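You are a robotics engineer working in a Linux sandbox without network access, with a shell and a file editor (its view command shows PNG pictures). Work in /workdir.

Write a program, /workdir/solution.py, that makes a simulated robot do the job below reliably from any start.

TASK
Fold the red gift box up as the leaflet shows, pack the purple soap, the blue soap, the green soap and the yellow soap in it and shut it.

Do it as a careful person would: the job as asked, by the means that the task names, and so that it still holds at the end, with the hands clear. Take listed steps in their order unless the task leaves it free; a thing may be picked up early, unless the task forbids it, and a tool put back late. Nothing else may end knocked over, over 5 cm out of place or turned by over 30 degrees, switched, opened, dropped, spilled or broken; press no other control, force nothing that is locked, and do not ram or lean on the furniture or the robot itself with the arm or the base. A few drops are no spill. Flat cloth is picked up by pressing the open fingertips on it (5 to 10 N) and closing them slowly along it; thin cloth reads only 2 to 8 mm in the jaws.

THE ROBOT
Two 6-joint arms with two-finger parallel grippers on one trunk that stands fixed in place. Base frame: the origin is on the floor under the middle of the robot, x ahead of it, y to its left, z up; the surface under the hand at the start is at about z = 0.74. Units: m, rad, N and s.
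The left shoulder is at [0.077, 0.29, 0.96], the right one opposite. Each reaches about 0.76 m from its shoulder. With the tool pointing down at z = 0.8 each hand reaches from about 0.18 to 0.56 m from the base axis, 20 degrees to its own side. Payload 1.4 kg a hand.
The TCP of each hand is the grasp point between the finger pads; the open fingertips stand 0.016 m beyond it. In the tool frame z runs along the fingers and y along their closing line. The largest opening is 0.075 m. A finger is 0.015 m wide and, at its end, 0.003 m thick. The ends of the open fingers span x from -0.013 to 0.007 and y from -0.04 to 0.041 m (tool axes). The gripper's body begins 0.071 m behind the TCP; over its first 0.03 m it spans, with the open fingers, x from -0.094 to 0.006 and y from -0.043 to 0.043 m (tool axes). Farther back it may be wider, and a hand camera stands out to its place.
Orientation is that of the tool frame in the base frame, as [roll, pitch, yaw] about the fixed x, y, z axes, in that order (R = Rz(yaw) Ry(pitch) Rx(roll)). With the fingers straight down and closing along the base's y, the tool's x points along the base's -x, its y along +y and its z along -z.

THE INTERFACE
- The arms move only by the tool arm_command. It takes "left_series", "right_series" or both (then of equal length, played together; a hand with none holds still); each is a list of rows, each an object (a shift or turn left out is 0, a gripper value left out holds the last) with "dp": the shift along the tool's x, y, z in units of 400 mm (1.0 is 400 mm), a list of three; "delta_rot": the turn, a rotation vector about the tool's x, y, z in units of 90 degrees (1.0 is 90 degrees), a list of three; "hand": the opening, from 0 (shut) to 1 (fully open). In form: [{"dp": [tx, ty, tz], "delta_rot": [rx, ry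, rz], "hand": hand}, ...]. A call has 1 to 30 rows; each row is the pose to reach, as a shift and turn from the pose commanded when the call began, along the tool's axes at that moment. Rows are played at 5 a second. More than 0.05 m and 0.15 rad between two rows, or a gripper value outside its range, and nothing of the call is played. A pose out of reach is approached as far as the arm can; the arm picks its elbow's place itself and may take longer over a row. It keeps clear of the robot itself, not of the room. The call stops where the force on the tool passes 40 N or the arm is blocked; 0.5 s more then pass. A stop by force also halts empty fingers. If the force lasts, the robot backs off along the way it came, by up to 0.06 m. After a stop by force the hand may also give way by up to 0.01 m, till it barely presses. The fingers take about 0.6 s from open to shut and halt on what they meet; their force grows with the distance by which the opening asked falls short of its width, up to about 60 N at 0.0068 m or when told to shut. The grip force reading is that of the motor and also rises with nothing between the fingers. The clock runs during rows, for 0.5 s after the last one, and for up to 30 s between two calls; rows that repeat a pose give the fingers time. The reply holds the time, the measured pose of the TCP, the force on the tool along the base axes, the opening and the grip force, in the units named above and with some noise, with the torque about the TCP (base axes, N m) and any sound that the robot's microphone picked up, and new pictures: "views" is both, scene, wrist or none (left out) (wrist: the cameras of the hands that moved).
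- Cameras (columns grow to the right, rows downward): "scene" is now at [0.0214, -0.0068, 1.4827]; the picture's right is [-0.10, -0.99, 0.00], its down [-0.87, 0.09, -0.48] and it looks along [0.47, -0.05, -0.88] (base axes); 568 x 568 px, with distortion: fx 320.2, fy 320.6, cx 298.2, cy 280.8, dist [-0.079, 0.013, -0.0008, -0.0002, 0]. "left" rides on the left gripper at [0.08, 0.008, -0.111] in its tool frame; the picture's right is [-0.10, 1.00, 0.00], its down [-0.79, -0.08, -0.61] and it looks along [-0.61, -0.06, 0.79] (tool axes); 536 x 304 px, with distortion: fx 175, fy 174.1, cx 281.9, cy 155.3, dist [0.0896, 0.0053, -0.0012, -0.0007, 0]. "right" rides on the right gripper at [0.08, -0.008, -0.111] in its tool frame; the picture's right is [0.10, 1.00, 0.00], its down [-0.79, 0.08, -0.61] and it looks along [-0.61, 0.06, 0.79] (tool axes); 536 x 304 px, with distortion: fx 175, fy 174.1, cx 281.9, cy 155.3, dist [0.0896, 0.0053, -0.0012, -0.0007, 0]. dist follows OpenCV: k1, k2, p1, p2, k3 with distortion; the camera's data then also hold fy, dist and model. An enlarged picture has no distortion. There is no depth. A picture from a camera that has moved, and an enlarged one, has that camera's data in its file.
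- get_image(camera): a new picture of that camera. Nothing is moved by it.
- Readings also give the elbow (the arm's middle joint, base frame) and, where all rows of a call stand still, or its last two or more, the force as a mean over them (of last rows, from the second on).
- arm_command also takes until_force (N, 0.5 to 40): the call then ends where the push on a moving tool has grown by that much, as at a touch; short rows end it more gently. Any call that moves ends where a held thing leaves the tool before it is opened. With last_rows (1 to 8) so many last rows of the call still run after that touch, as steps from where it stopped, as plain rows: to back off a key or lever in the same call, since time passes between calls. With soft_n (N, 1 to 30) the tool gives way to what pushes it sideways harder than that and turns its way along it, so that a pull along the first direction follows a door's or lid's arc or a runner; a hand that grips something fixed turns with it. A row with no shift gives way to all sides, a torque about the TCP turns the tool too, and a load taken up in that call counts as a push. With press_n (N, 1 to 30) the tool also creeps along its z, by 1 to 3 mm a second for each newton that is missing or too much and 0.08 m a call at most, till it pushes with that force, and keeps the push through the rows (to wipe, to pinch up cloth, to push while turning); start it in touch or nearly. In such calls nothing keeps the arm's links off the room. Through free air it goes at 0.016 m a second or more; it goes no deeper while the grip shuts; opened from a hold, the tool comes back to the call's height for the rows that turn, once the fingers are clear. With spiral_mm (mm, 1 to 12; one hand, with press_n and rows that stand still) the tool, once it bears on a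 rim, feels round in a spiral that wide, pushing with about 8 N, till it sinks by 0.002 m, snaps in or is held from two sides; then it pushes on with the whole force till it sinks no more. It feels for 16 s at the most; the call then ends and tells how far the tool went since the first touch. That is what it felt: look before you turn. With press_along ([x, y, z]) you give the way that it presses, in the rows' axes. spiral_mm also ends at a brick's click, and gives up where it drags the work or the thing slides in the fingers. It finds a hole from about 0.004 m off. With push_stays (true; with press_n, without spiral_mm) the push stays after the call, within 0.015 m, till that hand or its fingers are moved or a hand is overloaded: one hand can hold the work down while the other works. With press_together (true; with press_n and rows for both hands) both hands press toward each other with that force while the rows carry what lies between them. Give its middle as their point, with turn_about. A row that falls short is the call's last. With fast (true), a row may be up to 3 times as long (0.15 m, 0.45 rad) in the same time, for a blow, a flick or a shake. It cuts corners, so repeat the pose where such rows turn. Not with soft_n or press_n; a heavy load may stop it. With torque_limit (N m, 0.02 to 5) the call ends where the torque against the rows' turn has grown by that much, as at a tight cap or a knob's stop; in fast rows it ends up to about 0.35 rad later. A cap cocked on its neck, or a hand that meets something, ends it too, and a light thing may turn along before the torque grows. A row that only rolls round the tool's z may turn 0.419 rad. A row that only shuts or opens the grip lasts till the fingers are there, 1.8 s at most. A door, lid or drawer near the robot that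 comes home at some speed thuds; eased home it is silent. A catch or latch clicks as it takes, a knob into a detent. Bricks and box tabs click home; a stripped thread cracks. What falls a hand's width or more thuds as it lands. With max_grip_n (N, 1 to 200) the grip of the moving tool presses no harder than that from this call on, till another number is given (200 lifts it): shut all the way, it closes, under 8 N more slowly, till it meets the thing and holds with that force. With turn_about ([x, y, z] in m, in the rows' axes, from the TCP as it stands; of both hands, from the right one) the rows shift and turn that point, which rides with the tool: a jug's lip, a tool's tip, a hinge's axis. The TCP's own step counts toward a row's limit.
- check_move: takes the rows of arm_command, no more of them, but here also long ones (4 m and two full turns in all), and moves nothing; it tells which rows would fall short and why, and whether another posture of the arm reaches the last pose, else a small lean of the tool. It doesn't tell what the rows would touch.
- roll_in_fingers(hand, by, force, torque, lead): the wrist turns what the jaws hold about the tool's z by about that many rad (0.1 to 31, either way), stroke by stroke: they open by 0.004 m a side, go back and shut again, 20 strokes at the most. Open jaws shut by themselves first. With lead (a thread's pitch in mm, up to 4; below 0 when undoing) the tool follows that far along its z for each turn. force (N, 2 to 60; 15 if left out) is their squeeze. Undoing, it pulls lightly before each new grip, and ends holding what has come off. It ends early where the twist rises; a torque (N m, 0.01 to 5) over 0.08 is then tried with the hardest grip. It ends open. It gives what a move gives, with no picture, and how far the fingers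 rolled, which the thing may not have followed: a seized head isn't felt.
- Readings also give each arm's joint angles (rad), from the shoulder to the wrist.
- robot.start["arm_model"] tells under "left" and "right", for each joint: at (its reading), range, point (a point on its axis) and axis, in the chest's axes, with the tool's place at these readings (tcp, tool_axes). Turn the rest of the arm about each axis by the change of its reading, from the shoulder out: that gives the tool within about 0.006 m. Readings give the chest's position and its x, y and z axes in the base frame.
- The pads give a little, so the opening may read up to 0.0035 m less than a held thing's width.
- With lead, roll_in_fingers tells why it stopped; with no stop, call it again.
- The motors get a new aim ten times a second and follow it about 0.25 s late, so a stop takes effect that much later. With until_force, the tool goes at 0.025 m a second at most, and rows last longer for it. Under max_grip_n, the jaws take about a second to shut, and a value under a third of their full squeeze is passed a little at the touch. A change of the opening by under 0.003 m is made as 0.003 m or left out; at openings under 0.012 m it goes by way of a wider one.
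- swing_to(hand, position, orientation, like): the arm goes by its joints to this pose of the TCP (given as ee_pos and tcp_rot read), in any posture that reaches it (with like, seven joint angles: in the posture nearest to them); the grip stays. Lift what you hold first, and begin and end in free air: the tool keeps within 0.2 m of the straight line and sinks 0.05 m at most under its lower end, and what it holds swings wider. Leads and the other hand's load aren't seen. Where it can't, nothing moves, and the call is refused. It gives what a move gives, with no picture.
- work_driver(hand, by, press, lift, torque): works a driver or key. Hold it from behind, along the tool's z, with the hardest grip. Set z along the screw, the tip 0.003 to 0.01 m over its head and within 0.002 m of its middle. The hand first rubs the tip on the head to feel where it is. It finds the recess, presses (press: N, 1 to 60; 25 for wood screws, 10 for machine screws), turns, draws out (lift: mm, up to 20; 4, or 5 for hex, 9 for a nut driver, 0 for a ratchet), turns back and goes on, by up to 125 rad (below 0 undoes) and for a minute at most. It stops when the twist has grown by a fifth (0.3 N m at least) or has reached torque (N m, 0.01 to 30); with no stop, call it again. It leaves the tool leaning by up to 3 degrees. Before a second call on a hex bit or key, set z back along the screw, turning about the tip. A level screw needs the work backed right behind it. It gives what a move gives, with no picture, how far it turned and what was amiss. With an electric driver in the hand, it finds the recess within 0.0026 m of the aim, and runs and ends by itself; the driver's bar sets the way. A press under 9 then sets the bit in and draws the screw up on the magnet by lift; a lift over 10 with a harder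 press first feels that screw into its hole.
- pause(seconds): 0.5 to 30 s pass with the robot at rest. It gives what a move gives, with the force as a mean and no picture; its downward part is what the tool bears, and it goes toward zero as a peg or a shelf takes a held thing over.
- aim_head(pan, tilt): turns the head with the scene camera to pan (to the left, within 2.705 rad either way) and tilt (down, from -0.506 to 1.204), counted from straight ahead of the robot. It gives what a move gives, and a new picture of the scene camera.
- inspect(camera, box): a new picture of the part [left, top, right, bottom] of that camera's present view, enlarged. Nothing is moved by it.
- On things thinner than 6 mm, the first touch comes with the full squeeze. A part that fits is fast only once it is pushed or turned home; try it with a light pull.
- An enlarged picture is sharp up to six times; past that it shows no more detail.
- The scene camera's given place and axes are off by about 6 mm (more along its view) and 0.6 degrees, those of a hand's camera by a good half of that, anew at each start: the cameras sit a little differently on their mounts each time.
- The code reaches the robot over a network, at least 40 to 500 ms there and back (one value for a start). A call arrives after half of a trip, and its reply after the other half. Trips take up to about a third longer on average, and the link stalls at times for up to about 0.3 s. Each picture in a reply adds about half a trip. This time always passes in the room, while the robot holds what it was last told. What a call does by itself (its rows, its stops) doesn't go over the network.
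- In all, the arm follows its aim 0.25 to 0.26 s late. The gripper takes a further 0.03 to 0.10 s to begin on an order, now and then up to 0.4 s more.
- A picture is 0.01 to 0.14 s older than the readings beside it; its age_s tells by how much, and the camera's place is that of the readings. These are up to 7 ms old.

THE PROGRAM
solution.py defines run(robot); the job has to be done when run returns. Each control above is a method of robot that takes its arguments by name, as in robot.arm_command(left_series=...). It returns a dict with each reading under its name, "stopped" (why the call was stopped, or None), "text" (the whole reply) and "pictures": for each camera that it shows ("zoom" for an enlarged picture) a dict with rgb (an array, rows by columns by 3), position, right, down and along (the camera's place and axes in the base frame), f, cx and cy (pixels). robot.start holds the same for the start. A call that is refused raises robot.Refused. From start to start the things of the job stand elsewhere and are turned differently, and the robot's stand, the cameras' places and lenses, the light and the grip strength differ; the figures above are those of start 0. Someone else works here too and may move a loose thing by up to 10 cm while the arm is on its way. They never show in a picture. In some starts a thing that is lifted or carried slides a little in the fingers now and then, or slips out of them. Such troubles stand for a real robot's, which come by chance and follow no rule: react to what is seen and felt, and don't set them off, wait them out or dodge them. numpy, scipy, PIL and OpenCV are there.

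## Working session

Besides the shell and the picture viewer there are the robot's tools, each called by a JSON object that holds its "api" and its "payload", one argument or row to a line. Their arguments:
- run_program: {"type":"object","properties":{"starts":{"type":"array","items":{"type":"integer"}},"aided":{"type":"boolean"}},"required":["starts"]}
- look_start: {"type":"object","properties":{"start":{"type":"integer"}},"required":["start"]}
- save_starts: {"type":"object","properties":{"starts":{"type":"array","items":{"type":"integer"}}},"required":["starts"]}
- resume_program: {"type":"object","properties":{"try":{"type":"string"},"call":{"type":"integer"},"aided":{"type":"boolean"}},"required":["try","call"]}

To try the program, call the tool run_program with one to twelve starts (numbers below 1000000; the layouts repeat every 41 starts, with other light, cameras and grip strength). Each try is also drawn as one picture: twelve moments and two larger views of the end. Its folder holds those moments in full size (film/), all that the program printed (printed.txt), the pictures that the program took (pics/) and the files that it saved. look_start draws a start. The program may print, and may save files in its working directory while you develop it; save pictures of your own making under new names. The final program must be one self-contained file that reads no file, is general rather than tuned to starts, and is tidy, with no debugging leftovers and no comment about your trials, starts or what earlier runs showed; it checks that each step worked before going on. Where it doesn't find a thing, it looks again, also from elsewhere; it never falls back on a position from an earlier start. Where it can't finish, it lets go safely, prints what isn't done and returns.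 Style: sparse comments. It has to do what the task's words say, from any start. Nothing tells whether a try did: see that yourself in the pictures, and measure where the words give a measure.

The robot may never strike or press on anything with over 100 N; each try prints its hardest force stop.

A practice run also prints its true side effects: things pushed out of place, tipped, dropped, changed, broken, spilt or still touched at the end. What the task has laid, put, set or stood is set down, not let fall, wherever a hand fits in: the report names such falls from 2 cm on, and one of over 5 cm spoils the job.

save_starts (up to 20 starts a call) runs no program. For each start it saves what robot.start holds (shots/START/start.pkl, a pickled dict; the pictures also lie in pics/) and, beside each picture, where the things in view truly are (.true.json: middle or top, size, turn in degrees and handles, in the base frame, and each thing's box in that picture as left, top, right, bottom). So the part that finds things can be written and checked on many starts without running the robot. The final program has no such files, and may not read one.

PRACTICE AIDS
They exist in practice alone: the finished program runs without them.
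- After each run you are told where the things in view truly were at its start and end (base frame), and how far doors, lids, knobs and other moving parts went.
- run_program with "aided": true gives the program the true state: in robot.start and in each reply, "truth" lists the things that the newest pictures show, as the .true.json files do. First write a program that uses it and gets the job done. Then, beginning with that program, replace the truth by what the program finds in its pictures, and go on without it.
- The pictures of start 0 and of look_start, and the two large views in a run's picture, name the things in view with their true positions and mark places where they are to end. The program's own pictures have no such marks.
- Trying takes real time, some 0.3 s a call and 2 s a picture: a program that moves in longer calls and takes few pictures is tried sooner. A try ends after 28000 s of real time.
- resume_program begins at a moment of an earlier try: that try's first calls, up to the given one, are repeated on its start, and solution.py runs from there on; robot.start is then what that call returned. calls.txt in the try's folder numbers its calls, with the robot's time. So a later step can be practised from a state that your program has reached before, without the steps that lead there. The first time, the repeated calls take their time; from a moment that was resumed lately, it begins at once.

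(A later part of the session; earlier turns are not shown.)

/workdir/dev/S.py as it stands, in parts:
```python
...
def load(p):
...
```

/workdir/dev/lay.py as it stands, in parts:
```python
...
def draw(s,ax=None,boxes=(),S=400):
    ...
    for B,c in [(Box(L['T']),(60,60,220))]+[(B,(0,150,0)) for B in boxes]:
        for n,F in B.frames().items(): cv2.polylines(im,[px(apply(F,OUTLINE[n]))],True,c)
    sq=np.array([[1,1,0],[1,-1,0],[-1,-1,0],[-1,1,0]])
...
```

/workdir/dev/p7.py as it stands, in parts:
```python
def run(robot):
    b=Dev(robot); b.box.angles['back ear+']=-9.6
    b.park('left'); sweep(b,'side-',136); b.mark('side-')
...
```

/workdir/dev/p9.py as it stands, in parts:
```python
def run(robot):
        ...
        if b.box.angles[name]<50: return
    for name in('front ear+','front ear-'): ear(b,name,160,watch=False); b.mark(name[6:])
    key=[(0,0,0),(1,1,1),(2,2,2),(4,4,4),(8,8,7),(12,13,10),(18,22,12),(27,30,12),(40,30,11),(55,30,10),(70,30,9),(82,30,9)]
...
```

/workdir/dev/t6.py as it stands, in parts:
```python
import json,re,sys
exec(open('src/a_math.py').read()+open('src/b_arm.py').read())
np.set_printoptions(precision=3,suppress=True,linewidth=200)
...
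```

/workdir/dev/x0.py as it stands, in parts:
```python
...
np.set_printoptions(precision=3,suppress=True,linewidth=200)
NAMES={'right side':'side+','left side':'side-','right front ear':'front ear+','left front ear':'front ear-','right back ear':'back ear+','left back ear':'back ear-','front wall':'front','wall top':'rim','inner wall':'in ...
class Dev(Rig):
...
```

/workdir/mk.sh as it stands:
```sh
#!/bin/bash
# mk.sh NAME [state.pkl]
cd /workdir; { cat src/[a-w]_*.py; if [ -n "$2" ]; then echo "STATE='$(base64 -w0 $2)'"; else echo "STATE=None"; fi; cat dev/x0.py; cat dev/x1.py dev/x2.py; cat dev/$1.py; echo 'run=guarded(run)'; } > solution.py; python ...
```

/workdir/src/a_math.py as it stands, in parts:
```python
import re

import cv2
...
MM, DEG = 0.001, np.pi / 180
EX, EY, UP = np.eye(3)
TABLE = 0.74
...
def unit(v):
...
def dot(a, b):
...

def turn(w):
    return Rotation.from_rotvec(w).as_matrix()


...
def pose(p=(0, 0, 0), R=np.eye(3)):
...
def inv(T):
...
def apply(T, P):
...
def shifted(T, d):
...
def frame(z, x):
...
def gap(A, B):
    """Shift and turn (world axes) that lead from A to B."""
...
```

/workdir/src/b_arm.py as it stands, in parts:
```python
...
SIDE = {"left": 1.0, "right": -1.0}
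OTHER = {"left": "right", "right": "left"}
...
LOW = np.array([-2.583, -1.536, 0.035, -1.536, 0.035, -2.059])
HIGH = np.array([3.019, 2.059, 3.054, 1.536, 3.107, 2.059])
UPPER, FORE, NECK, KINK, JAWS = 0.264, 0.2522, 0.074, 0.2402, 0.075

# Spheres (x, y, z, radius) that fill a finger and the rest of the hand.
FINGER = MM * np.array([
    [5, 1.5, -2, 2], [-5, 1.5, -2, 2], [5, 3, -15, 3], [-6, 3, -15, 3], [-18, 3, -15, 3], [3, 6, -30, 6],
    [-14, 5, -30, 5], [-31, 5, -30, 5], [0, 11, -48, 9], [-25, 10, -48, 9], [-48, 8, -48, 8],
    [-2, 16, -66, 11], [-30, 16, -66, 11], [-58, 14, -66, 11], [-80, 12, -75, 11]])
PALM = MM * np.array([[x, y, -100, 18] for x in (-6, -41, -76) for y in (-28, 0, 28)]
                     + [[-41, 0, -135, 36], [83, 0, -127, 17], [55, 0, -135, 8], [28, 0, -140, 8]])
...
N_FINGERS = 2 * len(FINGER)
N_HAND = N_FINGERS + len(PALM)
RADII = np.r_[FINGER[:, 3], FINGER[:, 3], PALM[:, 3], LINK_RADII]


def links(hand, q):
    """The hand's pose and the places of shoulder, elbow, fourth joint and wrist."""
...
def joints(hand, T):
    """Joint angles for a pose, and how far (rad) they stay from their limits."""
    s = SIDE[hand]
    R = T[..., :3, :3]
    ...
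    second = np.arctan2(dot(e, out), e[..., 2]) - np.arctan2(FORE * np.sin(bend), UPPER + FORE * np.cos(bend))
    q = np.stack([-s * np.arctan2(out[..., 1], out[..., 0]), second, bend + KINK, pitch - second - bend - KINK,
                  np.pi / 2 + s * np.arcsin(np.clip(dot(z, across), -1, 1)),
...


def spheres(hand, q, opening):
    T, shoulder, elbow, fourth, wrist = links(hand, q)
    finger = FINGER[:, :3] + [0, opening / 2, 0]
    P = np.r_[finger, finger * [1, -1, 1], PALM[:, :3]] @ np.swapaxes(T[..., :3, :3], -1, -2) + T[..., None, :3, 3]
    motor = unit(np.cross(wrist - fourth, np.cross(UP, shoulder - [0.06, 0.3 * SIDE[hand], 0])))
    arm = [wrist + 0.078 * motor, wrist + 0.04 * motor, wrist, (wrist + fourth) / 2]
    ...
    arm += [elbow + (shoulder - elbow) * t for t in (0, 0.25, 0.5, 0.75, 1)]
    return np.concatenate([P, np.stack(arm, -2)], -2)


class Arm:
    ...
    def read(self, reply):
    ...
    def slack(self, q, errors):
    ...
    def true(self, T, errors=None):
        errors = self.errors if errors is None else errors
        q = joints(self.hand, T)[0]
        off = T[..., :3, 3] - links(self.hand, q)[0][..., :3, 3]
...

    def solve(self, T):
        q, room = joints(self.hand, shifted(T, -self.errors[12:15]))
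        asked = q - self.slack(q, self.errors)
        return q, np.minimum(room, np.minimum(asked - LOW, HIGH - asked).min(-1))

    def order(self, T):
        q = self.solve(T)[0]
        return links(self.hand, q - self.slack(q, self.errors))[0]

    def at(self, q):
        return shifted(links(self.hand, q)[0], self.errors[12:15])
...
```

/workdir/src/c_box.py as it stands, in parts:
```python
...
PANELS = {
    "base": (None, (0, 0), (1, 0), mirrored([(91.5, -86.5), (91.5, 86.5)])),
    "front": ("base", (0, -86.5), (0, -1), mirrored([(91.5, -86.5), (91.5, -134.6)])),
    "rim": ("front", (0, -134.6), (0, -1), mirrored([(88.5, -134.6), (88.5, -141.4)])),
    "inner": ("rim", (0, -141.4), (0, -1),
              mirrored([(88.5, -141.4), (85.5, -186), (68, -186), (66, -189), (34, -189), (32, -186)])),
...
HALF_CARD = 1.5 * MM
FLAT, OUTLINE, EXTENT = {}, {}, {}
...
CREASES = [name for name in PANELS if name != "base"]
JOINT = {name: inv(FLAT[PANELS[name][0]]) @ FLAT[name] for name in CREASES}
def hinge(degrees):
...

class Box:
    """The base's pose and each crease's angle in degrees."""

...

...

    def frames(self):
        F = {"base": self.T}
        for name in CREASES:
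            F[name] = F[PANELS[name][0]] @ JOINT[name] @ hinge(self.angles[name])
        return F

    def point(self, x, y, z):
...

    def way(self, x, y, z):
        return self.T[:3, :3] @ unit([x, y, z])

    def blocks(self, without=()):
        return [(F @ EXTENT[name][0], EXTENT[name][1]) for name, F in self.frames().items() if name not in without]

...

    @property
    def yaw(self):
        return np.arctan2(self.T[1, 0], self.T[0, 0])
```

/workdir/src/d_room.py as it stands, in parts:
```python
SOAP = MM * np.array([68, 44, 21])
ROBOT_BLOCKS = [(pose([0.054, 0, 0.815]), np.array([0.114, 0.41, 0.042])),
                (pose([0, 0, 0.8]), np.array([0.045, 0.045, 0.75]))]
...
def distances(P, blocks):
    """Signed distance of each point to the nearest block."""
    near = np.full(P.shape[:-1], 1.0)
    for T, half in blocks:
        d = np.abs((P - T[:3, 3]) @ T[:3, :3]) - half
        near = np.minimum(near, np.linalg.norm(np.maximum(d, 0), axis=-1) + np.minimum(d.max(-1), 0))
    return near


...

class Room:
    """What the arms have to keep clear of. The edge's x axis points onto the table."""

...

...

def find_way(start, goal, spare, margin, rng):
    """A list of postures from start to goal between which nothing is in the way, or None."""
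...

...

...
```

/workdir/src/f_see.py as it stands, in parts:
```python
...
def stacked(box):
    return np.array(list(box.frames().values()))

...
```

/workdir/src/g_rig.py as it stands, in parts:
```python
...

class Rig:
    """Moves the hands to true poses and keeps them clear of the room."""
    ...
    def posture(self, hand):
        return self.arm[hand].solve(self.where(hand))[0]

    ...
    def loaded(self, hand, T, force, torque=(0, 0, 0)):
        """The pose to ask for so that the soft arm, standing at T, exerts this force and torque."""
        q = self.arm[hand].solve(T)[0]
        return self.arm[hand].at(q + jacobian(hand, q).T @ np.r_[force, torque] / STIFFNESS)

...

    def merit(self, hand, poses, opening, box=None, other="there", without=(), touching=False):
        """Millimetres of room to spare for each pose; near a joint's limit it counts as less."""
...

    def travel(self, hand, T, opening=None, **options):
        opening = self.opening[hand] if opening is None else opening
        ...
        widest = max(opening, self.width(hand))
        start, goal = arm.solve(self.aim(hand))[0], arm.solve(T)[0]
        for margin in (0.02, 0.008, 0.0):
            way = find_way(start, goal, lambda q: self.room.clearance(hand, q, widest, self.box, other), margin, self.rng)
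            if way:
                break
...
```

View /workdir/pics/m.png

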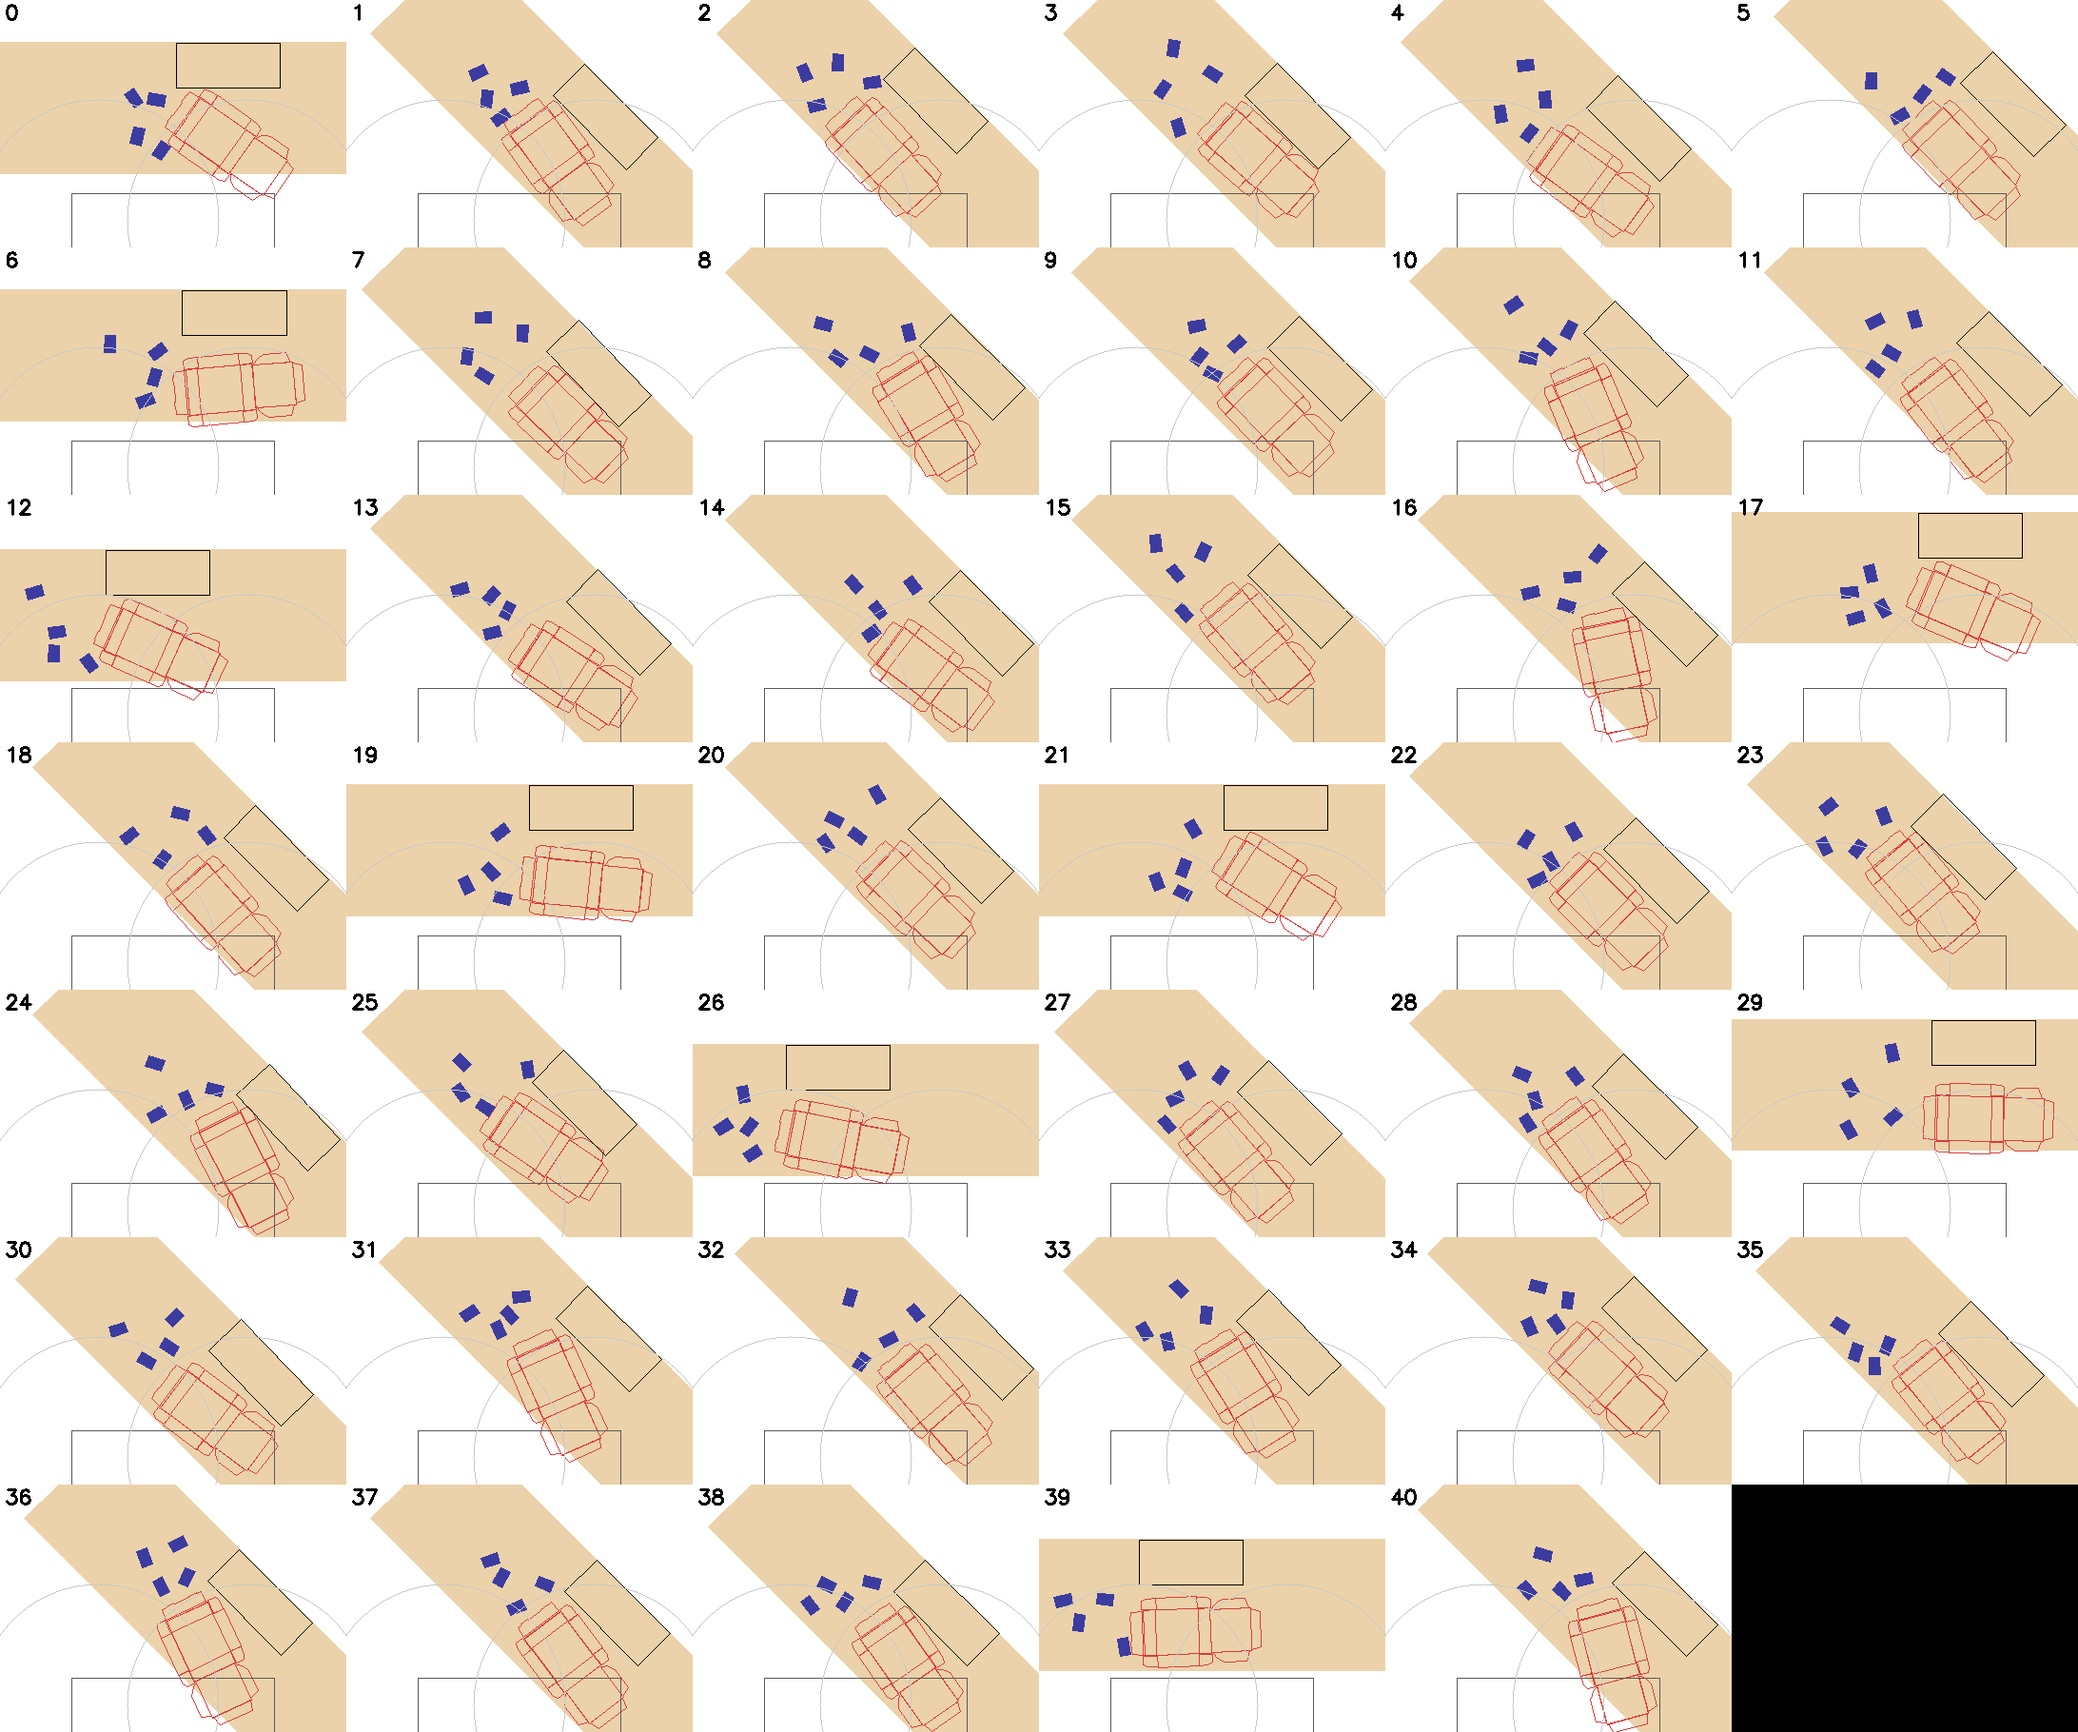

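```bash
cd /workdir && mkdir -p old && cp -r src old/src1 && cp mk.sh old/ && python - <<'E'
s=open('src/b_arm.py').read()
s=s.replace('''    """Joint angles for a pose, and how far (rad) they stay from their limits."""\n''','')
i=s.index("    q = np.stack([-s * np.arctan2(out"); j=s.index("def spheres(")
s=s[:i]+'''    return np.stack([-s * np.arctan2(out[..., 1], out[..., 0]), second, bend + KINK, pitch - second - bend - KINK,
                     np.pi / 2 + s * np.arcsin(np.clip(dot(z, across), -1, 1)),
                     -s * np.arctan2(dot(np.cross(x0, x), z), dot(x0, x))], -1)


def leeway(q):
    """How far a posture is from the joints' limits and from full stretch, in about millimetres."""
    room = np.minimum(q - LOW - [0, 0, 0, 0, 0.2, 0], HIGH - q - [0, 0, 0, 0, 0.2, 0]).min(-1)
    reach = np.sqrt(UPPER ** 2 + FORE ** 2 + 2 * UPPER * FORE * np.cos(np.maximum(q[..., 2] - KINK, 0)))
    return np.minimum(room * 80, (UPPER + FORE - 0.007 - reach) * 640)


def give(hand, q, load):
    """How far the soft joints yield when the fingertips exert this force and torque."""
    T, shoulder, elbow, fourth, wrist = links(hand, q)
    s = SIDE[hand]
    foot = np.array([0.06, 0.3 * s, 0.96])
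    across = np.cross(UP, unit(shoulder - foot))
    axes = -s * UP, across, across, across, s * np.cross(unit(wrist - fourth), across), -s * T[..., :3, 2]
    return np.stack([dot(axis, np.cross(T[..., :3, 3] - point, load[..., :3]) + load[..., 3:])
                     for axis, point in zip(axes, (foot, shoulder, elbow, fourth, wrist, wrist))], -1) / STIFFNESS


def hand_spheres(T, opening):
    sideways = np.r_[np.ones(len(FINGER)), -np.ones(len(FINGER)), np.zeros(len(PALM))][:, None] * EY
    P = np.r_[FINGER[:, :3], FINGER[:, :3] * [1, -1, 1], PALM[:, :3]]
    P = P + sideways * np.asarray(opening)[..., None, None] / 2
    return P @ np.swapaxes(T[..., :3, :3], -1, -2) + T[..., None, :3, 3]


'''+s[j:]
s=s.replace('''    finger = FINGER[:, :3] + [0, opening / 2, 0]
    P = np.r_[finger, finger * [1, -1, 1], PALM[:, :3]] @ np.swapaxes(T[..., :3, :3], -1, -2) + T[..., None, :3, 3]
''','').replace("np.concatenate([P, np.stack(arm, -2)], -2)","np.concatenate([hand_spheres(T, opening), np.stack(arm, -2)], -2)")
s=s.replace("JAWS = 0.264, 0.2522, 0.074, 0.2402, 0.075\n","JAWS = 0.264, 0.2522, 0.074, 0.2402, 0.075\nSTIFFNESS = np.array([280, 320, 260, 13.5, 13, 10.0])\n")
s=s.replace("joints(self.hand, T)[0]","joints(self.hand, T)")
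i=s.index("    def solve("); j=s.index("    def at(")
s=s[:i]+'''    def solve(self, T):
        return joints(self.hand, shifted(T, -self.errors[12:15]))

    def asked(self, q):
        return q - self.slack(q, self.errors)

    def order(self, T):
        return links(self.hand, self.asked(self.solve(T)))[0]

'''+s[j:]
s=s.replace("LINK_RADII]\n","LINK_RADII]\nENDS = np.flatnonzero(np.tile(FINGER[:, 2] > -0.02, 2))\n")
open('src/b_arm.py','w').write(s)

s=open('src/d_room.py').read()
i=s.index("class Room:"); j=s.index("def find_way")
s=s[:i]+'''def off_things(P, blocks, touching):
    """Room between a hand or arm and these blocks. With touching, the fingertips may meet them."""
    spare = distances(P, blocks) - RADII[:P.shape[-2]]
    spare[..., N_FINGERS:] -= 0.006
    if touching:
        spare[..., ENDS] = 1
    return spare.min(-1)


def off_itself(P):
    body = (distances(P[..., :-4, :], ROBOT_BLOCKS) - RADII[:-4] - 0.006).min(-1)
    return np.minimum(body, apart(P[..., :N_HAND, :], RADII[:N_HAND], P[..., -7:, :], RADII[-7:]) - 0.005)


def off_arm(P, other):
    return apart(P, RADII, other, RADII) - 0.008


class Room:
    """What the arms have to keep clear of. The edge's x axis points onto the table."""

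    def __init__(self):
        self.edge = None
        self.fixtures = []
        self.soaps = {}

    def depth(self, P):
        return apply(inv(self.edge), P)[..., 0]

    def soap_blocks(self, without=()):
        return [(T, SOAP / 2) for name, T in self.soaps.items() if name not in without]

    def off_fixtures(self, P):
        return (distances(P, self.fixtures) - RADII - 0.015).min(-1)

    def clearance(self, P, box=None, other=None, without=(), touching=False):
        things = [TOP] + (box.blocks(without) if box else []) + self.soap_blocks(without)
        spare = np.minimum.reduce([off_things(P, things, touching), self.off_fixtures(P), off_itself(P)])
        return spare if other is None else np.minimum(spare, off_arm(P, other))


'''+s[j:]
s=s.replace("ROBOT_BLOCKS = [(pose([0.054","TOP = pose([0, 0, TABLE - 0.1]), np.array([2, 2, 0.1])\nROBOT_BLOCKS = [(pose([0.054")
s=s.replace('''        d = np.abs((P - T[:3, 3]) @ T[:3, :3]) - half
        near = np.minimum(near, np.linalg.norm(np.maximum(d, 0), axis=-1) + np.minimum(d.max(-1), 0))
    return near''','''        x, y, z = np.abs(T[:3, :3].T @ points - (T[:3, 3] @ T[:3, :3])[:, None]) - half[:, None]
        outside = np.sqrt(np.maximum(x, 0) ** 2 + np.maximum(y, 0) ** 2 + np.maximum(z, 0) ** 2)
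        near = np.minimum(near, outside + np.minimum(np.maximum(np.maximum(x, y), z), 0))
    return near.reshape(P.shape[:-1])''').replace("    near = np.full(P.shape[:-1], 1.0)\n","    points = P.reshape(-1, 3).T\n    near = np.ones(points.shape[1])\n")
open('src/d_room.py','w').write(s)

s=open('src/g_rig.py').read()
s=s[s.index("class Rig:"):]
s=s.replace("solve(self.where(hand))[0]","solve(self.where(hand))").replace('''        q = self.arm[hand].solve(T)[0]
        return self.arm[hand].at(q + jacobian(hand, q).T @ np.r_[force, torque] / STIFFNESS)''','''        q = self.arm[hand].solve(T)
        return self.arm[hand].at(q + give(hand, q, np.r_[force, torque]))''')
i=s.index("    def merit("); j=s.index("    def travel(")
s=s[:i]+'''    def merit(self, hand, poses, opening, box=None, alone=False, without=(), touching=False):
        """Millimetres of room to spare for each pose."""
        q = self.arm[hand].solve(poses)
        merit = leeway(self.arm[hand].asked(q))
        able = merit > 0
        other = None if alone else self.body(OTHER[hand])
        spare = self.room.clearance(spheres(hand, q[able], opening), box or self.box, other, without, touching)
        merit[able] = np.minimum(merit[able], spare / MM)
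        return merit

'''+s[j:]
s=s.replace("arm.solve(self.aim(hand))[0], arm.solve(T)[0]","arm.solve(self.aim(hand)), arm.solve(T)")
s=s.replace('''        for margin in (0.02, 0.008, 0.0):
            way = find_way(start, goal, lambda q: self.room.clearance(hand, q, widest, self.box, other), margin, self.rng)
''','''
        def spare(q):
            return self.room.clearance(spheres(hand, q, widest), self.box, other)

        for margin in (0.02, 0.008, 0.0):
            way = find_way(start, goal, spare, margin, self.rng)
''')
open('src/g_rig.py','w').write(s)

s=open('src/c_box.py').read()
s=s.replace('''    def frames(self):
        F = {"base": self.T}
        for name in CREASES:
            F[name] = F[PANELS[name][0]] @ JOINT[name] @ hinge(self.angles[name])
        return F
''','''    @cached_property
    def frames(self):
        F = {"base": self.T}
        for name in CREASES:
            F[name] = F[PANELS[name][0]] @ JOINT[name] @ hinge(self.angles[name])
        return F
''').replace("self.frames()","self.frames")
s=s.replace('''    def way(self, x, y, z):
        return self.T[:3, :3] @ unit([x, y, z])

''','')
s=s.replace('''    @property
    def yaw''','''    @property
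    def place(self):
        """The move along the table that takes a box from HOME to here."""
        return self.T @ inv(HOME)

    @property
    def yaw''').replace("class Box:","HOME = lying(0, 0, 0)\n\n\nclass Box:")
open('src/c_box.py','w').write(s)
s=open('src/a_math.py').read()
s=s.replace("import re\n","import itertools\nimport re\nfrom functools import cached_property\n")
s=s.replace('''def turn(w):
    return Rotation.from_rotvec(w).as_matrix()''','''def turn(w):
    w = np.asarray(w, float)
    return Rotation.from_rotvec(w.reshape(-1, 3)).as_matrix().reshape(w.shape + (3,))''')
open('src/a_math.py','w').write(s)
s=open('src/f_see.py').read().replace("box.frames()","box.frames"); open('src/f_see.py','w').write(s)
E
cat > src/h_strokes.py <<'E'
# Strokes are laid out for a box at HOME, each for many ways of holding the hand at once.
class Path:
    def __init__(self, liking, line=0):
        self.liking, self.line = liking, line + 0 * liking
        self.poses, self.loads, self.openings, self.boxes, self.marks = [], [], [], [], {}

    def add(self, T, opening, box, force=(0, 0, 0), at=None, mark=None):
        """A pose, with the force that the hand is to exert there at the given point."""
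        tip = T[:, :3, 3]
        force = force + 0 * tip
        self.poses.append(T)
        self.loads.append(np.c_[force, np.cross((tip if at is None else at) - tip, force)])
        self.openings.append(opening)
        self.boxes.append(box)
        if mark:
            self.marks.setdefault(mark, []).append(len(self.poses))

    def finish(self, moving, most, rng, allowed=True):
        """Drops the ways in which the hand would run into the table or the box."""
        self.poses, self.loads = np.stack(self.poses, 1), np.stack(self.loads, 1)
        self.openings = np.array(self.openings)
        self.spare = np.where(allowed, 99.0, -1.0) + 0 * self.liking
        for i in spaced(len(self.boxes), 12):
            left = self.spare > 0
            P = hand_spheres(self.poses[left, i], self.openings[i])
            spare = off_things(P, [TOP] + self.boxes[i].blocks(moving), True) / MM
            self.spare[left] = np.minimum(self.spare[left], spare * 3)
        keep = rng.permutation(np.flatnonzero(self.spare > 0))[:most]
        for name in ("poses", "loads", "spare", "liking", "line"):
            setattr(self, name, getattr(self, name)[keep])
        self.keys = key_steps(self.poses[:20], self.loads[:20]) if len(keep) else []
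        return self


def spaced(n, most):
    return np.unique(np.linspace(0, n - 1, most).round().astype(int))


def key_steps(poses, loads):
    """The few steps that differ most from each other."""
    look = np.concatenate([poses[..., :3, 3], poses[..., :3, 2] * 0.2, poses[..., :3, 0] * 0.1, loads[..., :3] * 0.003], -1)
    unlike = np.linalg.norm(look[:, :, None] - look[:, None], axis=-1).mean(0)
    keys = list(np.unravel_index(np.argmax(unlike), unlike.shape))
    while len(keys) < 5 and unlike[keys].min(0).max() > 0.025:
        keys.append(np.argmax(unlike[keys].min(0)))
    return keys


class Job:
    """What one hand does to some panels while the other holds the box, and how they should stand after it."""

    def __init__(self, work, helper, moving, after, rests=("base",)):
        self.work, self.helper, self.moving, self.after, self.rests = work, helper, moving, after, rests


def every(*choices):
    return np.array(list(itertools.product(*choices)), float).T


def leaning(rng, count, most):
    way, yaw = rng.uniform(0, 2 * np.pi, (2, count))
    lean = most * DEG * np.sqrt(rng.uniform(0, 1, count))
    return frame(np.c_[np.sin(lean) * np.cos(way), np.sin(lean) * np.sin(way), -np.cos(lean)],
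                 np.c_[np.cos(yaw), np.sin(yaw), 0 * yaw])


def lean_of(R):
    return np.arccos(-R[..., 2, 2]) / DEG


def astride(out, lean, tilt, flip):
    """A hand whose jaws close across a crease: its axes, the way to its outer finger, the way down its pads
    and the offset from the lowest corner of the fingertips to their middle."""
    lean = (lean + 0 * tilt)[:, None] * DEG
    down, across = -(UP * np.cos(lean) + out * np.sin(lean)), out * np.cos(lean) - UP * np.sin(lean)
    R = frame(down, flip[:, None] * np.cross(UP, out)) @ turn(tilt[:, None] * DEG * EY)
    return R, across, down, -down * 0.007 * np.abs(np.sin(tilt * DEG))[:, None]


def finger_edges():
    up = np.arange(0, 67, 3.0)
    thick = np.interp(up, [0, 15, 30, 48, 66], [3, 6, 12, 20, 27])
    straight, slanted = 7 + up / 33, -7 - np.interp(up, [0, 15, 30, 66], [0, 14, 29, 62])
    return MM * np.concatenate([np.c_[x, y * thick, -up] for x, y in ((straight, 0), (straight, 1), (slanted, 0), (slanted, 0.8))])


ONE_FINGER = finger_edges()
SHUT_FINGERS = np.r_[ONE_FINGER, ONE_FINGER * [1, -1, 1]]


def against(box, name, T, points):
    """Brings the hand along the panel's normal until it touches the outer face. Returns poses and contacts."""
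    F, (middle, half) = box.frames[name], EXTENT[name]
    local = inv(F) @ T
    P = points @ np.swapaxes(local[:, :3, :3], 1, 2) + local[:, None, :3, 3]
    height = np.where((np.abs(P[..., :2] - middle[:2, 3]) < half[:2]).all(-1), P[..., 2], P[..., 2] - 0.03)
    contact = P[np.arange(len(P)), np.argmax(height, 1)]
    depth = contact[:, 2:] + HALF_CARD
    return shifted(T, -depth * F[:3, 2]), apply(F, contact - depth * UP)


def pin(work, low, high, press, rng, across=EX):
    """Shut fingertips that hold the card on the table against the other hand's push."""
    R = leaning(rng, 1600, 55)
    spot = np.c_[rng.uniform(low, high, (len(R), 2)) * MM, np.full(len(R), TABLE + 2 * HALF_CARD)]
    T = pose(spot + UP * (np.abs(R[:, 2, :2]) @ [0.007, 0.003])[:, None], R)
    path = Path(-lean_of(R) / 20, spot @ across)
    for box, push in zip(work.boxes, work.loads[:, :, :3].mean(0) * [1, 1, 0]):
        path.add(T, 0, box, -press * UP - push * max(0, 1 - 6 / (np.linalg.norm(push) + 1e-6)))
    return path.finish((), 450, rng)


TILTS = (-40, -30, -20, -10, 0, 10, 20, 30, 40)


def lever(box, names, length, passes, grip, moment, leans, alongs, rng, finish=5):
    """The outer pad, pressed against a panel's free edge, lifts it by friction and folds it over."""
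    name, out = names[-1], np.cross(box.frames[names[0]][:3, 1], UP)
    flip, which, tilt, along = every((1, -1), range(len(leans)), TILTS, alongs)
    first, last = np.array(leans, float)[which.astype(int)].T
    edge_on_panel = MM * np.c_[length + 0 * along, along, -1.5 + 0 * along]
    line = apply(box.frames[name], edge_on_panel) @ np.cross(UP, out)
    path = Path((first - first.max()) / 4 - np.abs(tilt) / 14 - np.abs(along - np.mean(alongs)) / 40, line)
    for angles in passes:
        start, top = sum(angles[0]), max(sum(angles[-1]), 100)
        steps = []
        for state in angles:
            X, angle = box.but(zip(names, state)), sum(state)
            F = X.frames[name]
            R, across, down, rise = astride(out, first + (last - first) * max(0, angle - 60) / (top - 60), tilt, flip)
            opening = np.interp(angle, [30, 80], [0.05, 0.03])
            edge = apply(F, edge_on_panel)
            if not steps:
                below = min(0.03, edge[0, 2] - TABLE)
            depth = np.interp(angle - start, [25, 60], [below, 0.011])
            on_edge = (across @ F[:3, 0] > 0)[:, None]
            tip = edge + depth * np.where(on_edge, down, -F[:3, 0])
            at = np.where(on_edge, edge, tip)
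            push = moment(angle) / ((at - F[:3, 3]) @ F[:3, :1]) * min(1, (angle - start) / 14)
            grip_now = np.interp(angle - start, [20, 60], [grip if start < 30 else 2, 1])
            force = push * (F[:3, 2] - np.interp(angle, [125, 145], [0, 0.4]) * F[:3, 0]) - grip_now * F[:3, 0]
            steps.append((pose(tip - across * opening / 2 + rise, R), opening, X, force, at))
        T, opening, X, _, at = steps[0]
        outside, feel = shifted(T, 0.007 * out), 5 * UP * (below < 0.03)
        if not path.poses:
            path.add(shifted(outside, 0.04 * UP + 0.008 * out), opening, X)
        path.add(shifted(outside, 0.012 * UP + 0.002 * out), opening, X)
        path.add(shifted(outside, 0.004 * UP), opening, X)
        path.add(shifted(outside, -0.002 * UP), opening, X, -feel, at)
        path.add(shifted(outside, -0.002 * UP), opening, X, -feel, at, "table" if feel.any() else None)
        for down, inward in ((1, 0.5), (1, 1.1), (0.4, 1.1)):
            path.add(T, opening, X, -down * feel - inward * (grip if start < 30 else 2) * out, at)
        for step in steps[1:-1]:
            path.add(*step)
        path.add(*steps[-1], "deepest" if angles is passes[-1] else None)
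        for T, opening, X, _, _ in steps[::-1][:finish if angles is passes[-1] else 3]:
            path.add(T, opening, X)
    path.add(shifted(T, 0.04 * UP + 0.012 * out), opening, X)
    return path.finish(names, 250, rng)


def rising(start, goal):
    early = [start + a for a in (0, 2, 5, 9, 14, 20, 27, 35) if start + a < goal]
    return [(a,) for a in early + [a for a in (45, 58, 72, 86, 100, 114, 127, 138, 147, 155, 164) if early[-1] + 5 < a < goal - 3] + [goal]]


def single_passes(angle, goal):
    """A flat panel slips off the pad at first, but then stands open enough for a second pass."""
    return [rising(0, 27), rising(10, goal)] if angle < 5 else [rising(angle, goal)]


def springs_back(peak):
    return 0.58 * (peak - 12)


def fold_side(box, name, rng, goal=157):
    work = lever(box, [name], 48.2, single_passes(box.angles[name], goal), 13, lambda a: np.interp(a, [130, 160], [0.3, 0.42]),
                 ((15, 0), (8, 0), (4, -10)), (-35, 0, 35), rng, 7)
    across = box.frames[name][:3, 1]
    return Job(work, pin(work, (-72, -55), (72, 55), 22, rng, across), [name], {name: 86})


def fold_wing(box, name, rng):
    s = np.sign(FLAT[name][1, 1])
    work = lever(box, [name], 40, single_passes(box.angles[name], 172), 14, lambda a: np.interp(a, [130, 170], [0.25, 0.4]),
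                 ((15, 0), (8, 0), (4, -10)), (-8 * s, 14 * s, 36 * s), rng, 7)
    across = box.frames[name][:3, 1]
    return Job(work, pin(work, (-65, 190), (65, 275), 20, rng, across), [name], {name: 96}, ("base", "lid"))


def fold_flap(box, name, rng):
    work = lever(box, [name], 38.8, single_passes(box.angles[name], 122), 14, lambda a: np.interp(a, [60, 110], [0.25, 0.15]),
                 ((15, 0), (8, 0), (4, -10)), (-30, 0, 30), rng, 4)
    return Job(work, pin(work, (-50, 145), (50, 240), 20, rng, -EX), [name], {name: 68}, ("base", "lid"))


def raise_front(box, name, rng):
    names = ["front", "rim", "inner"]
    way = np.array([(0, 0, 0), (1, 1, 1), (2, 2, 2), (4, 4, 4), (8, 8, 7), (12, 13, 10), (18, 20, 12), (27, 26, 12),
                    (40, 32, 11), (55, 36, 10), (70, 38, 10), (82, 38, 10)], float)
    now = np.array([box.angles[n] for n in names])
    fade = np.linspace(1, 0, len(way))[:, None]
    passes = [way[:6], way + fade * 2] if now.sum() < 5 else [way + fade * now]
    work = lever(box, names, 44.6, passes, 8, lambda a: 0.14, ((15, 0), (8, 0), (8, -15)), (-18, 0, 18), rng, 4)
    return Job(work, pin(work, (-42, -10), (42, 70), 22, rng), names, {"front": 40, "rim": 15, "inner": 2})


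def roll_front(box, name, rng):
    """The inner finger rolls the wall's top over the ears; then both fingers take the double wall."""
    names = ["front", "rim", "inner"]
    flip, lean, tilt, along = every((1, -1), (-8, 0, 10), TILTS, (-25, 0, 25))
    path = Path(-np.abs(lean) / 8 - np.abs(tilt) / 12 - np.abs(along) / 25)
    front, rim, inner = (box.angles[n] for n in names)
    way = [(front, rim, inner, 60, 0), ((front + 88) / 2, rim + 4, inner + 2, 60, 1), (89, max(rim + 8, 25), 7, 60, 2),
           (90, max(rim + 8, 50), 12, 60, 4), (90, 72, 14, 60, 5), (90, 88, 16, 54, 6), (90, 90, 32, 45, 6),
           (90, 90, 48, 35, 6), (90, 90, 62, 26, 0), (90, 90, 76, 17, 0), (90, 90, 90, 9, 0)]
    for *state, opening, push in way:
        X, opening = box.but(zip(names, state)), opening * MM
        F = X.frames["inner"]
        R, across, _, rise = astride(-EY, lean * np.interp(sum(state[1:]), [90, 160], [1, 0]), tilt, flip)
        T = pose(apply(F, MM * np.c_[34 + 0 * along, along, 0 * along]) + across * opening / 2 + rise, R)
        inward = np.c_[np.ones(len(R)), -np.sign(dot(R[..., 1], across)), np.ones(len(R))]
        T, at = against(X, "inner", T, (ONE_FINGER + EY * opening / 2) * inward[:, None])
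        if not path.poses:
            path.add(shifted(T, 0.04 * UP - 0.02 * EY), opening, X)
            path.add(shifted(T, -0.015 * EY), opening, X)
        path.add(T, opening, X, push * F[:3, 2] - 3 * UP * (opening < 0.03), at, "latch" if opening < 0.01 else None)
    for height in (0, 0, 0, 0.03, 0.06):
        path.add(shifted(T, height * UP), 0.03, X)
    work = path.finish(names + ["front ear+", "front ear-"], 250, rng)
    helper = pin(work, (-65, 10), (65, 70), 20, rng, 0 * EX)
    return Job(work, helper, names, {"front": 89.4, "rim": 85, "inner": 94, "front ear+": 90, "front ear-": 90,
                                     "side+": 89, "side-": 89})


def fold_ear(box, name, rng):
    """Shut fingers sweep an ear round. Until the sides are locked they must touch it low down."""
    front = name.startswith("front")
    goal, height = (145, -0.01) if front else (176, 0.004)
    first = leaning(rng, 3000 if front else 700, 42)
    swing = rng.normal(0, [0.2, 0.2, 0.7], (len(first), 3)) * (rng.uniform(size=(len(first), 1)) < 0.7)
    path, low = Path(-np.linalg.norm(swing, axis=1)), True
    start = box.angles[name]
    steps = []
    for share in np.linspace(0, 1, 15):
        angle = start + (goal - start) * share
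        X = box.but({name: angle})
        F = X.frames[name]
        R = turn(swing * (share - 0.5)) @ first
        T, at = against(X, name, pose(apply(F, [0.044, height * np.sign(F[2, 1]), 0]), R), SHUT_FINGERS)
        push = np.interp(angle, [130, 175], [1.6, 3]) * min(1, (angle - start) / 20)
        steps.append((T, 0, X, push * F[:3, 2], at))
        low = low & ((at - F[:3, 3]) @ F[:3, 0] > 0.028) & ((at[:, 2] < TABLE + 0.03) | (not front) | (angle > 50))
    path.liking -= lean_of(first) / 25 + (at[:, 2] - TABLE) * (70 if front else 0)
    outside = shifted(steps[0][0], -0.009 * box.frames[name][:3, 2])
    for up in (0.05, 0.03, 0.012, 0, 0):
        path.add(shifted(outside, up * UP), 0, box)
    for step in steps:
        path.add(*step)
    for (T, _, X, _, _), up in zip(steps[-2::-1], (0, 0, 0, 0.005, 0.02, 0.05)):
        path.add(shifted(T, up * UP), 0, X)
    work = path.finish([name], 250, rng, low)
    return Job(work, pin(work, (-65, -60), (65, 60), 12, rng, 0 * EX), [name], {name: 77 if front else 96})


def raise_back(box, name, rng):
    """The outer pad lifts the lid by its flap and swings it up, and the back wall with it."""
    names = ["back", "lid", "flap"]
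    flip, first, tilt, along = every((1, -1), (32, 24), TILTS, (-30, 0, 30))
    path = Path((first - 32) / 4 - np.abs(tilt) / 14 - np.abs(along) / 30, -along * MM)
    back, lid = box.angles["back"], box.angles["lid"]
    start, steps = back + lid, []
    for gain in [g for g in (0, 4, 10, 18, 27, 36, 46, 57, 68, 79, 90, 100, 110, 118) if g == 0 or start + g <= 118]:
        X = box.but({"back": back + 0.57 * gain, "lid": lid + 0.43 * gain})
        F, angle = X.frames["lid"], start + gain
        R, across, down, rise = astride(EY, first + np.interp(angle, [60, 110], [0, -6]), tilt, flip)
        edge = apply(F, MM * np.c_[164.5 + 0 * along, along, -1.5 + 0 * along])
        depth = max(np.interp(angle, [30, 68], [0, 0.025]), min(0.02, 0.2 * np.sin(start * DEG)))
        on_edge = (across @ F[:3, 0] > 0)[:, None]
        tip = edge + depth * np.where(on_edge, down, -F[:3, 0])
        force = 1.4 * min(1, gain / 14) * F[:3, 2] - np.interp(angle, [30, 60], [5, 0]) * F[:3, 0]
        steps.append((pose(tip - across * 0.036 + rise, R), 0.072, X, force, np.where(on_edge, edge, tip)))
        if gain == 0:
            slide = down
    T, opening, X, force, at = steps[0]
    for up in (0.06, 0.03, 0.012, 0.004):
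        path.add(shifted(T, 0.008 * EY - up * slide), opening, X)
    feel = 4 * UP * (start < 5)
    path.add(shifted(T, 0.007 * EY), opening, X, -feel, at)
    path.add(shifted(T, 0.007 * EY), opening, X, -feel, at, "table" if feel.any() else None)
    for share in (0.5, 1.1):
        path.add(T, opening, X, share * force - feel, at)
    for step in steps[1:]:
        path.add(*step)
    for T, opening, X, _, _ in [s for s in steps[::-1] if s[2].angles["back"] + s[2].angles["lid"] > 52]:
        path.add(T, opening, X)
    path.add(shifted(T, 0.025 * EY + 0.02 * UP), opening, X)
    path.add(shifted(T, 0.035 * EY + 0.06 * UP), opening, X)
    work = path.finish(names, 250, rng)
    return Job(work, pin(work, (-50, -55), (50, 40), 14, rng, -EX), names, {"back": 32, "lid": 22})


def shut_lid(box, name, rng):
    """One hand stands the back wall up and bears down on the lid with a finger on each.
    The other backs the front wall and then guides the flap in behind it."""
    names = ["back", "lid", "flap"]
    flip, first, tilt, along = every((1, -1), (56, 48), TILTS, (-20, 0, 20))
    work = Path((first - 56) / 4 - np.abs(tilt) / 14 - np.abs(along) / 15)
    back, lid = min(box.angles["back"], 60), min(box.angles["lid"], 50)
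    side = MM * np.c_[0 * along, along, 0 * along]

    def fork(back, lid, at, lean, opening, push, hold=0, mark=None, away=0):
        X = box.but({"back": back, "lid": lid})
        F = X.frames["lid"]
        R, across, down, rise = astride(EY, lean, tilt, flip)
        upper = apply(F, side + [at * MM, 0, -0.003])
        T = pose(upper + across * (opening / 2 + 3) * MM + rise + away, R)
        force = push * (F[:3, 2] + 0.3 * F[:3, 0] * (80 < back and at < 62))
        work.add(T, opening * MM, X, force, upper, mark)
        work.loads[-1] += np.c_[-hold * EY + 0 * upper, np.cross(across * opening * MM / 2, -hold * EY)]

    def wrapped(lid, moment, hold, **more):
        below, tips = 0.024, 0.075
        at = np.sqrt(tips ** 2 - (below * np.cos((90 - lid) * DEG)) ** 2) - below * np.sin((90 - lid) * DEG) - 0.003
        lean = np.arcsin((below + 0.003 + at * np.sin((90 - lid) * DEG)) / tips) / DEG
        fork(90, lid, at / MM, lean, 72, moment / at, hold, **more)

    for away in (0.07 * EY + 0.025 * UP, 0.04 * EY + 0.01 * UP, 0.012 * EY):
        fork(back, lid, 10, first, 0, 0, away=away)
    for share, at, opening in ((0, 10, 0), (0.2, 10, 0), (0.4, 12, 15), (0.6, 15, 35), (0.8, 19, 55), (1, 24, 72)):
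        fork(back + (90 - back) * share, lid + (max(lid + 4, 42) - lid) * share, at, first + (48 - first) * share,
             opening, 4.5 * share ** 0.5)
    for lid, at in ((49, 36), (53, 48), (56, 58)):
        fork(90, lid, at, 48, 72, 2.6)
    wrapped(61, 0.15, 1)
    wrapped(66, 0.18, 1.5, mark="ajar")
    backing = len(work.poses)
    for hold in (0, 0, 0, 0, 0, 1, 2, 2):
        wrapped(67, 0.18, hold)
    for lid, moment in ((72, 0.2), (78, 0.25), (84, 0.3), (88, 0.35)):
        wrapped(lid, moment, 2)
    for moment in (0.35, 0.35, 0.45, 0.55, 0.55):
        wrapped(90, moment, 1)
    for away in (0, 0.01 * EY + 0.01 * UP, 0.02 * EY + 0.05 * UP):
        wrapped(90, 0, 0, away=away)

    horn = leaning(rng, 6000, 48)
    P = SHUT_FINGERS @ np.swapaxes(horn, 1, 2)
    P -= P[..., 2].min(1)[:, None, None] * UP
    lead = [np.where(np.abs(P[..., 2] - z) < 0.004, P[..., 1], -1).max(1) for z in (0.003, 0.02, 0.038)]
    upright = np.all([(-0.2 < slope) & (slope < 0.02) for slope in np.diff(lead, axis=0) / 0.0175], 0)
    horn, lead = horn[upright], lead[0][upright]
    stop = turn([25 * DEG, 0, 0]) @ horn
    helper = Path(-np.abs(np.arcsin(horn[:, 0, 2])) * 4)

    def guide(R, y, z, push=0):
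        P = SHUT_FINGERS[SHUT_FINGERS[:, 2] == 0] @ np.swapaxes(R, 1, 2)
        tip = box.point(0, y, z) - np.c_[np.zeros(len(R)), P[..., 1].max(1), P[..., 2].min(1)]
        helper.add(pose(tip, R), 0, work.boxes[len(helper.poses)], push * EY)

    for y, z in ((-115, 50), (-100, 34), (-90, 32)):
        guide(stop, y, z)
    while len(helper.poses) < backing:
        guide(stop, -88.5, 32, -0.8 * work.loads[len(helper.poses)][0, 1])
    guide(stop, -105, 36)
    guide(stop, -120, 54)
    for y, push in ((-122, 0), (-108, 0), (-95, 0), (-84, 1)) + ((-74, 1.5),) * 6:
        guide(horn, y, 53, push)
    for y, z in ((-88, 55), (-108, 60)):
        guide(horn, y, z)
    while len(helper.poses) < len(work.poses):
        guide(horn, -120, 70)
    return Job(work.finish(names, 250, rng), helper.finish(["flap", "lid"], 350, rng), names,
               {"back": 87.5, "lid": 94, "flap": 86})


STAGES = [(fold_side, ("side+", "side-")), (fold_ear, ("front ear+", "front ear-")), (raise_front, ("front",)),
          (roll_front, ("inner",)), (fold_ear, ("back ear+", "back ear-")), (fold_wing, ("wing+", "wing-")),
          (fold_flap, ("flap",)), (raise_back, ("back",)), (shut_lid, ("lid",))]
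E
sed -i 's/B.frames()/B.frames/' dev/lay.py; cat > dev/t20.py <<'E'
exec(open('/workdir/dev/S.py').read())
import time
rng=np.random.default_rng(0); B=Box(HOME)
q=np.array([0.5,0.3,1.2,0.2,1.3,0.4]); L=np.array([3,-4,5,.1,.2,-.3])
for h in SIDE:
    T=links(h,q+np.r_[np.zeros((1,6)),1e-5*np.eye(6)])[0]; J=np.array([gap(T[0],t) for t in T[1:]]).T/1e-5; print(np.abs(J.T@L/STIFFNESS-give(h,q,L)).max())
for make,names in STAGES:
    for n in names:
        t=time.time(); j=make(B,n,rng); B=B.but(j.after)
        print(n,j.work.poses.shape[:2],j.work.keys,np.percentile(j.work.spare,[10,50,90]).round(),j.helper.poses.shape[:2],j.helper.keys,j.work.marks,round(time.time()-t,2))
E
python dev/t20.py 2>&1 | sed 's/np.int64//g'
```

```text
3.062553778979127e-07
1.3290912692295875e-07
side+ (144, 48) [(0), (39), (22), (34), (47)] [20. 52. 63.] (450, 48) [(0), (27)] {'table': [5, 21], 'deepest': [40]} 0.13
side- (144, 48) [(0), (39), (22), (34), (47)] [20. 52. 63.] (450, 48) [(0), (27)] {'table': [5, 21], 'deepest': [40]} 0.1
front ear+ (37, 26) [(0), (19), (11), (25), (7)] [ 6. 48. 67.] (450, 26) [(0), (0)] {} 0.41
front ear- (34, 26) [(0), (19), (11), (25), (6)] [12. 34. 62.] (450, 26) [(0), (0)] {} 0.37
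front (144, 39) [(3), (34), (38), (28), (31)] [18. 52. 63.] (450, 39) [(0), (6)] {'table': [5, 20], 'deepest': [34]} 0.08
inner (120, 18) [(0), (9), (3), (4), (2)] [18. 86. 99.] (450, 18) [(0), (0)] {'latch': [13]} 0.07
back ear+ (209, 26) [(0), (19), (10), (25), (6)] [23. 42. 59.] (438, 26) [(0), (0)] {} 0.13
back ear- (172, 26) [(0), (18), (9), (25), (6)] [24. 42. 59.] (417, 26) [(0), (0)] {} 0.13
wing+ (135, 50) [(11), (41), (49), (0), (46)] [18. 54. 63.] (450, 50) [(0), (6)] {'table': [5, 21], 'deepest': [42]} 0.12
wing- (135, 50) [(11), (41), (49), (0), (46)] [18. 54. 63.] (450, 50) [(0), (6)] {'table': [5, 21], 'deepest': [42]} 0.1
flap (114, 42) [(6), (41), (36), (14), (33)] [16. 54. 63.] (450, 42) [(0), (27)] {'table': [5, 21], 'deepest': [37]} 0.08
back (94, 30) [(0), (20), (29), (16), (12)] [20. 47. 57.] (119, 30) [(0), (0)] {'table': [6]} 0.05
lid (40, 34) [(0), (29), (8), (33), (2)] [12. 37. 61.] (335, 34) [(8), (28), (20), (15)] {'ajar': [14]} 0.07
```

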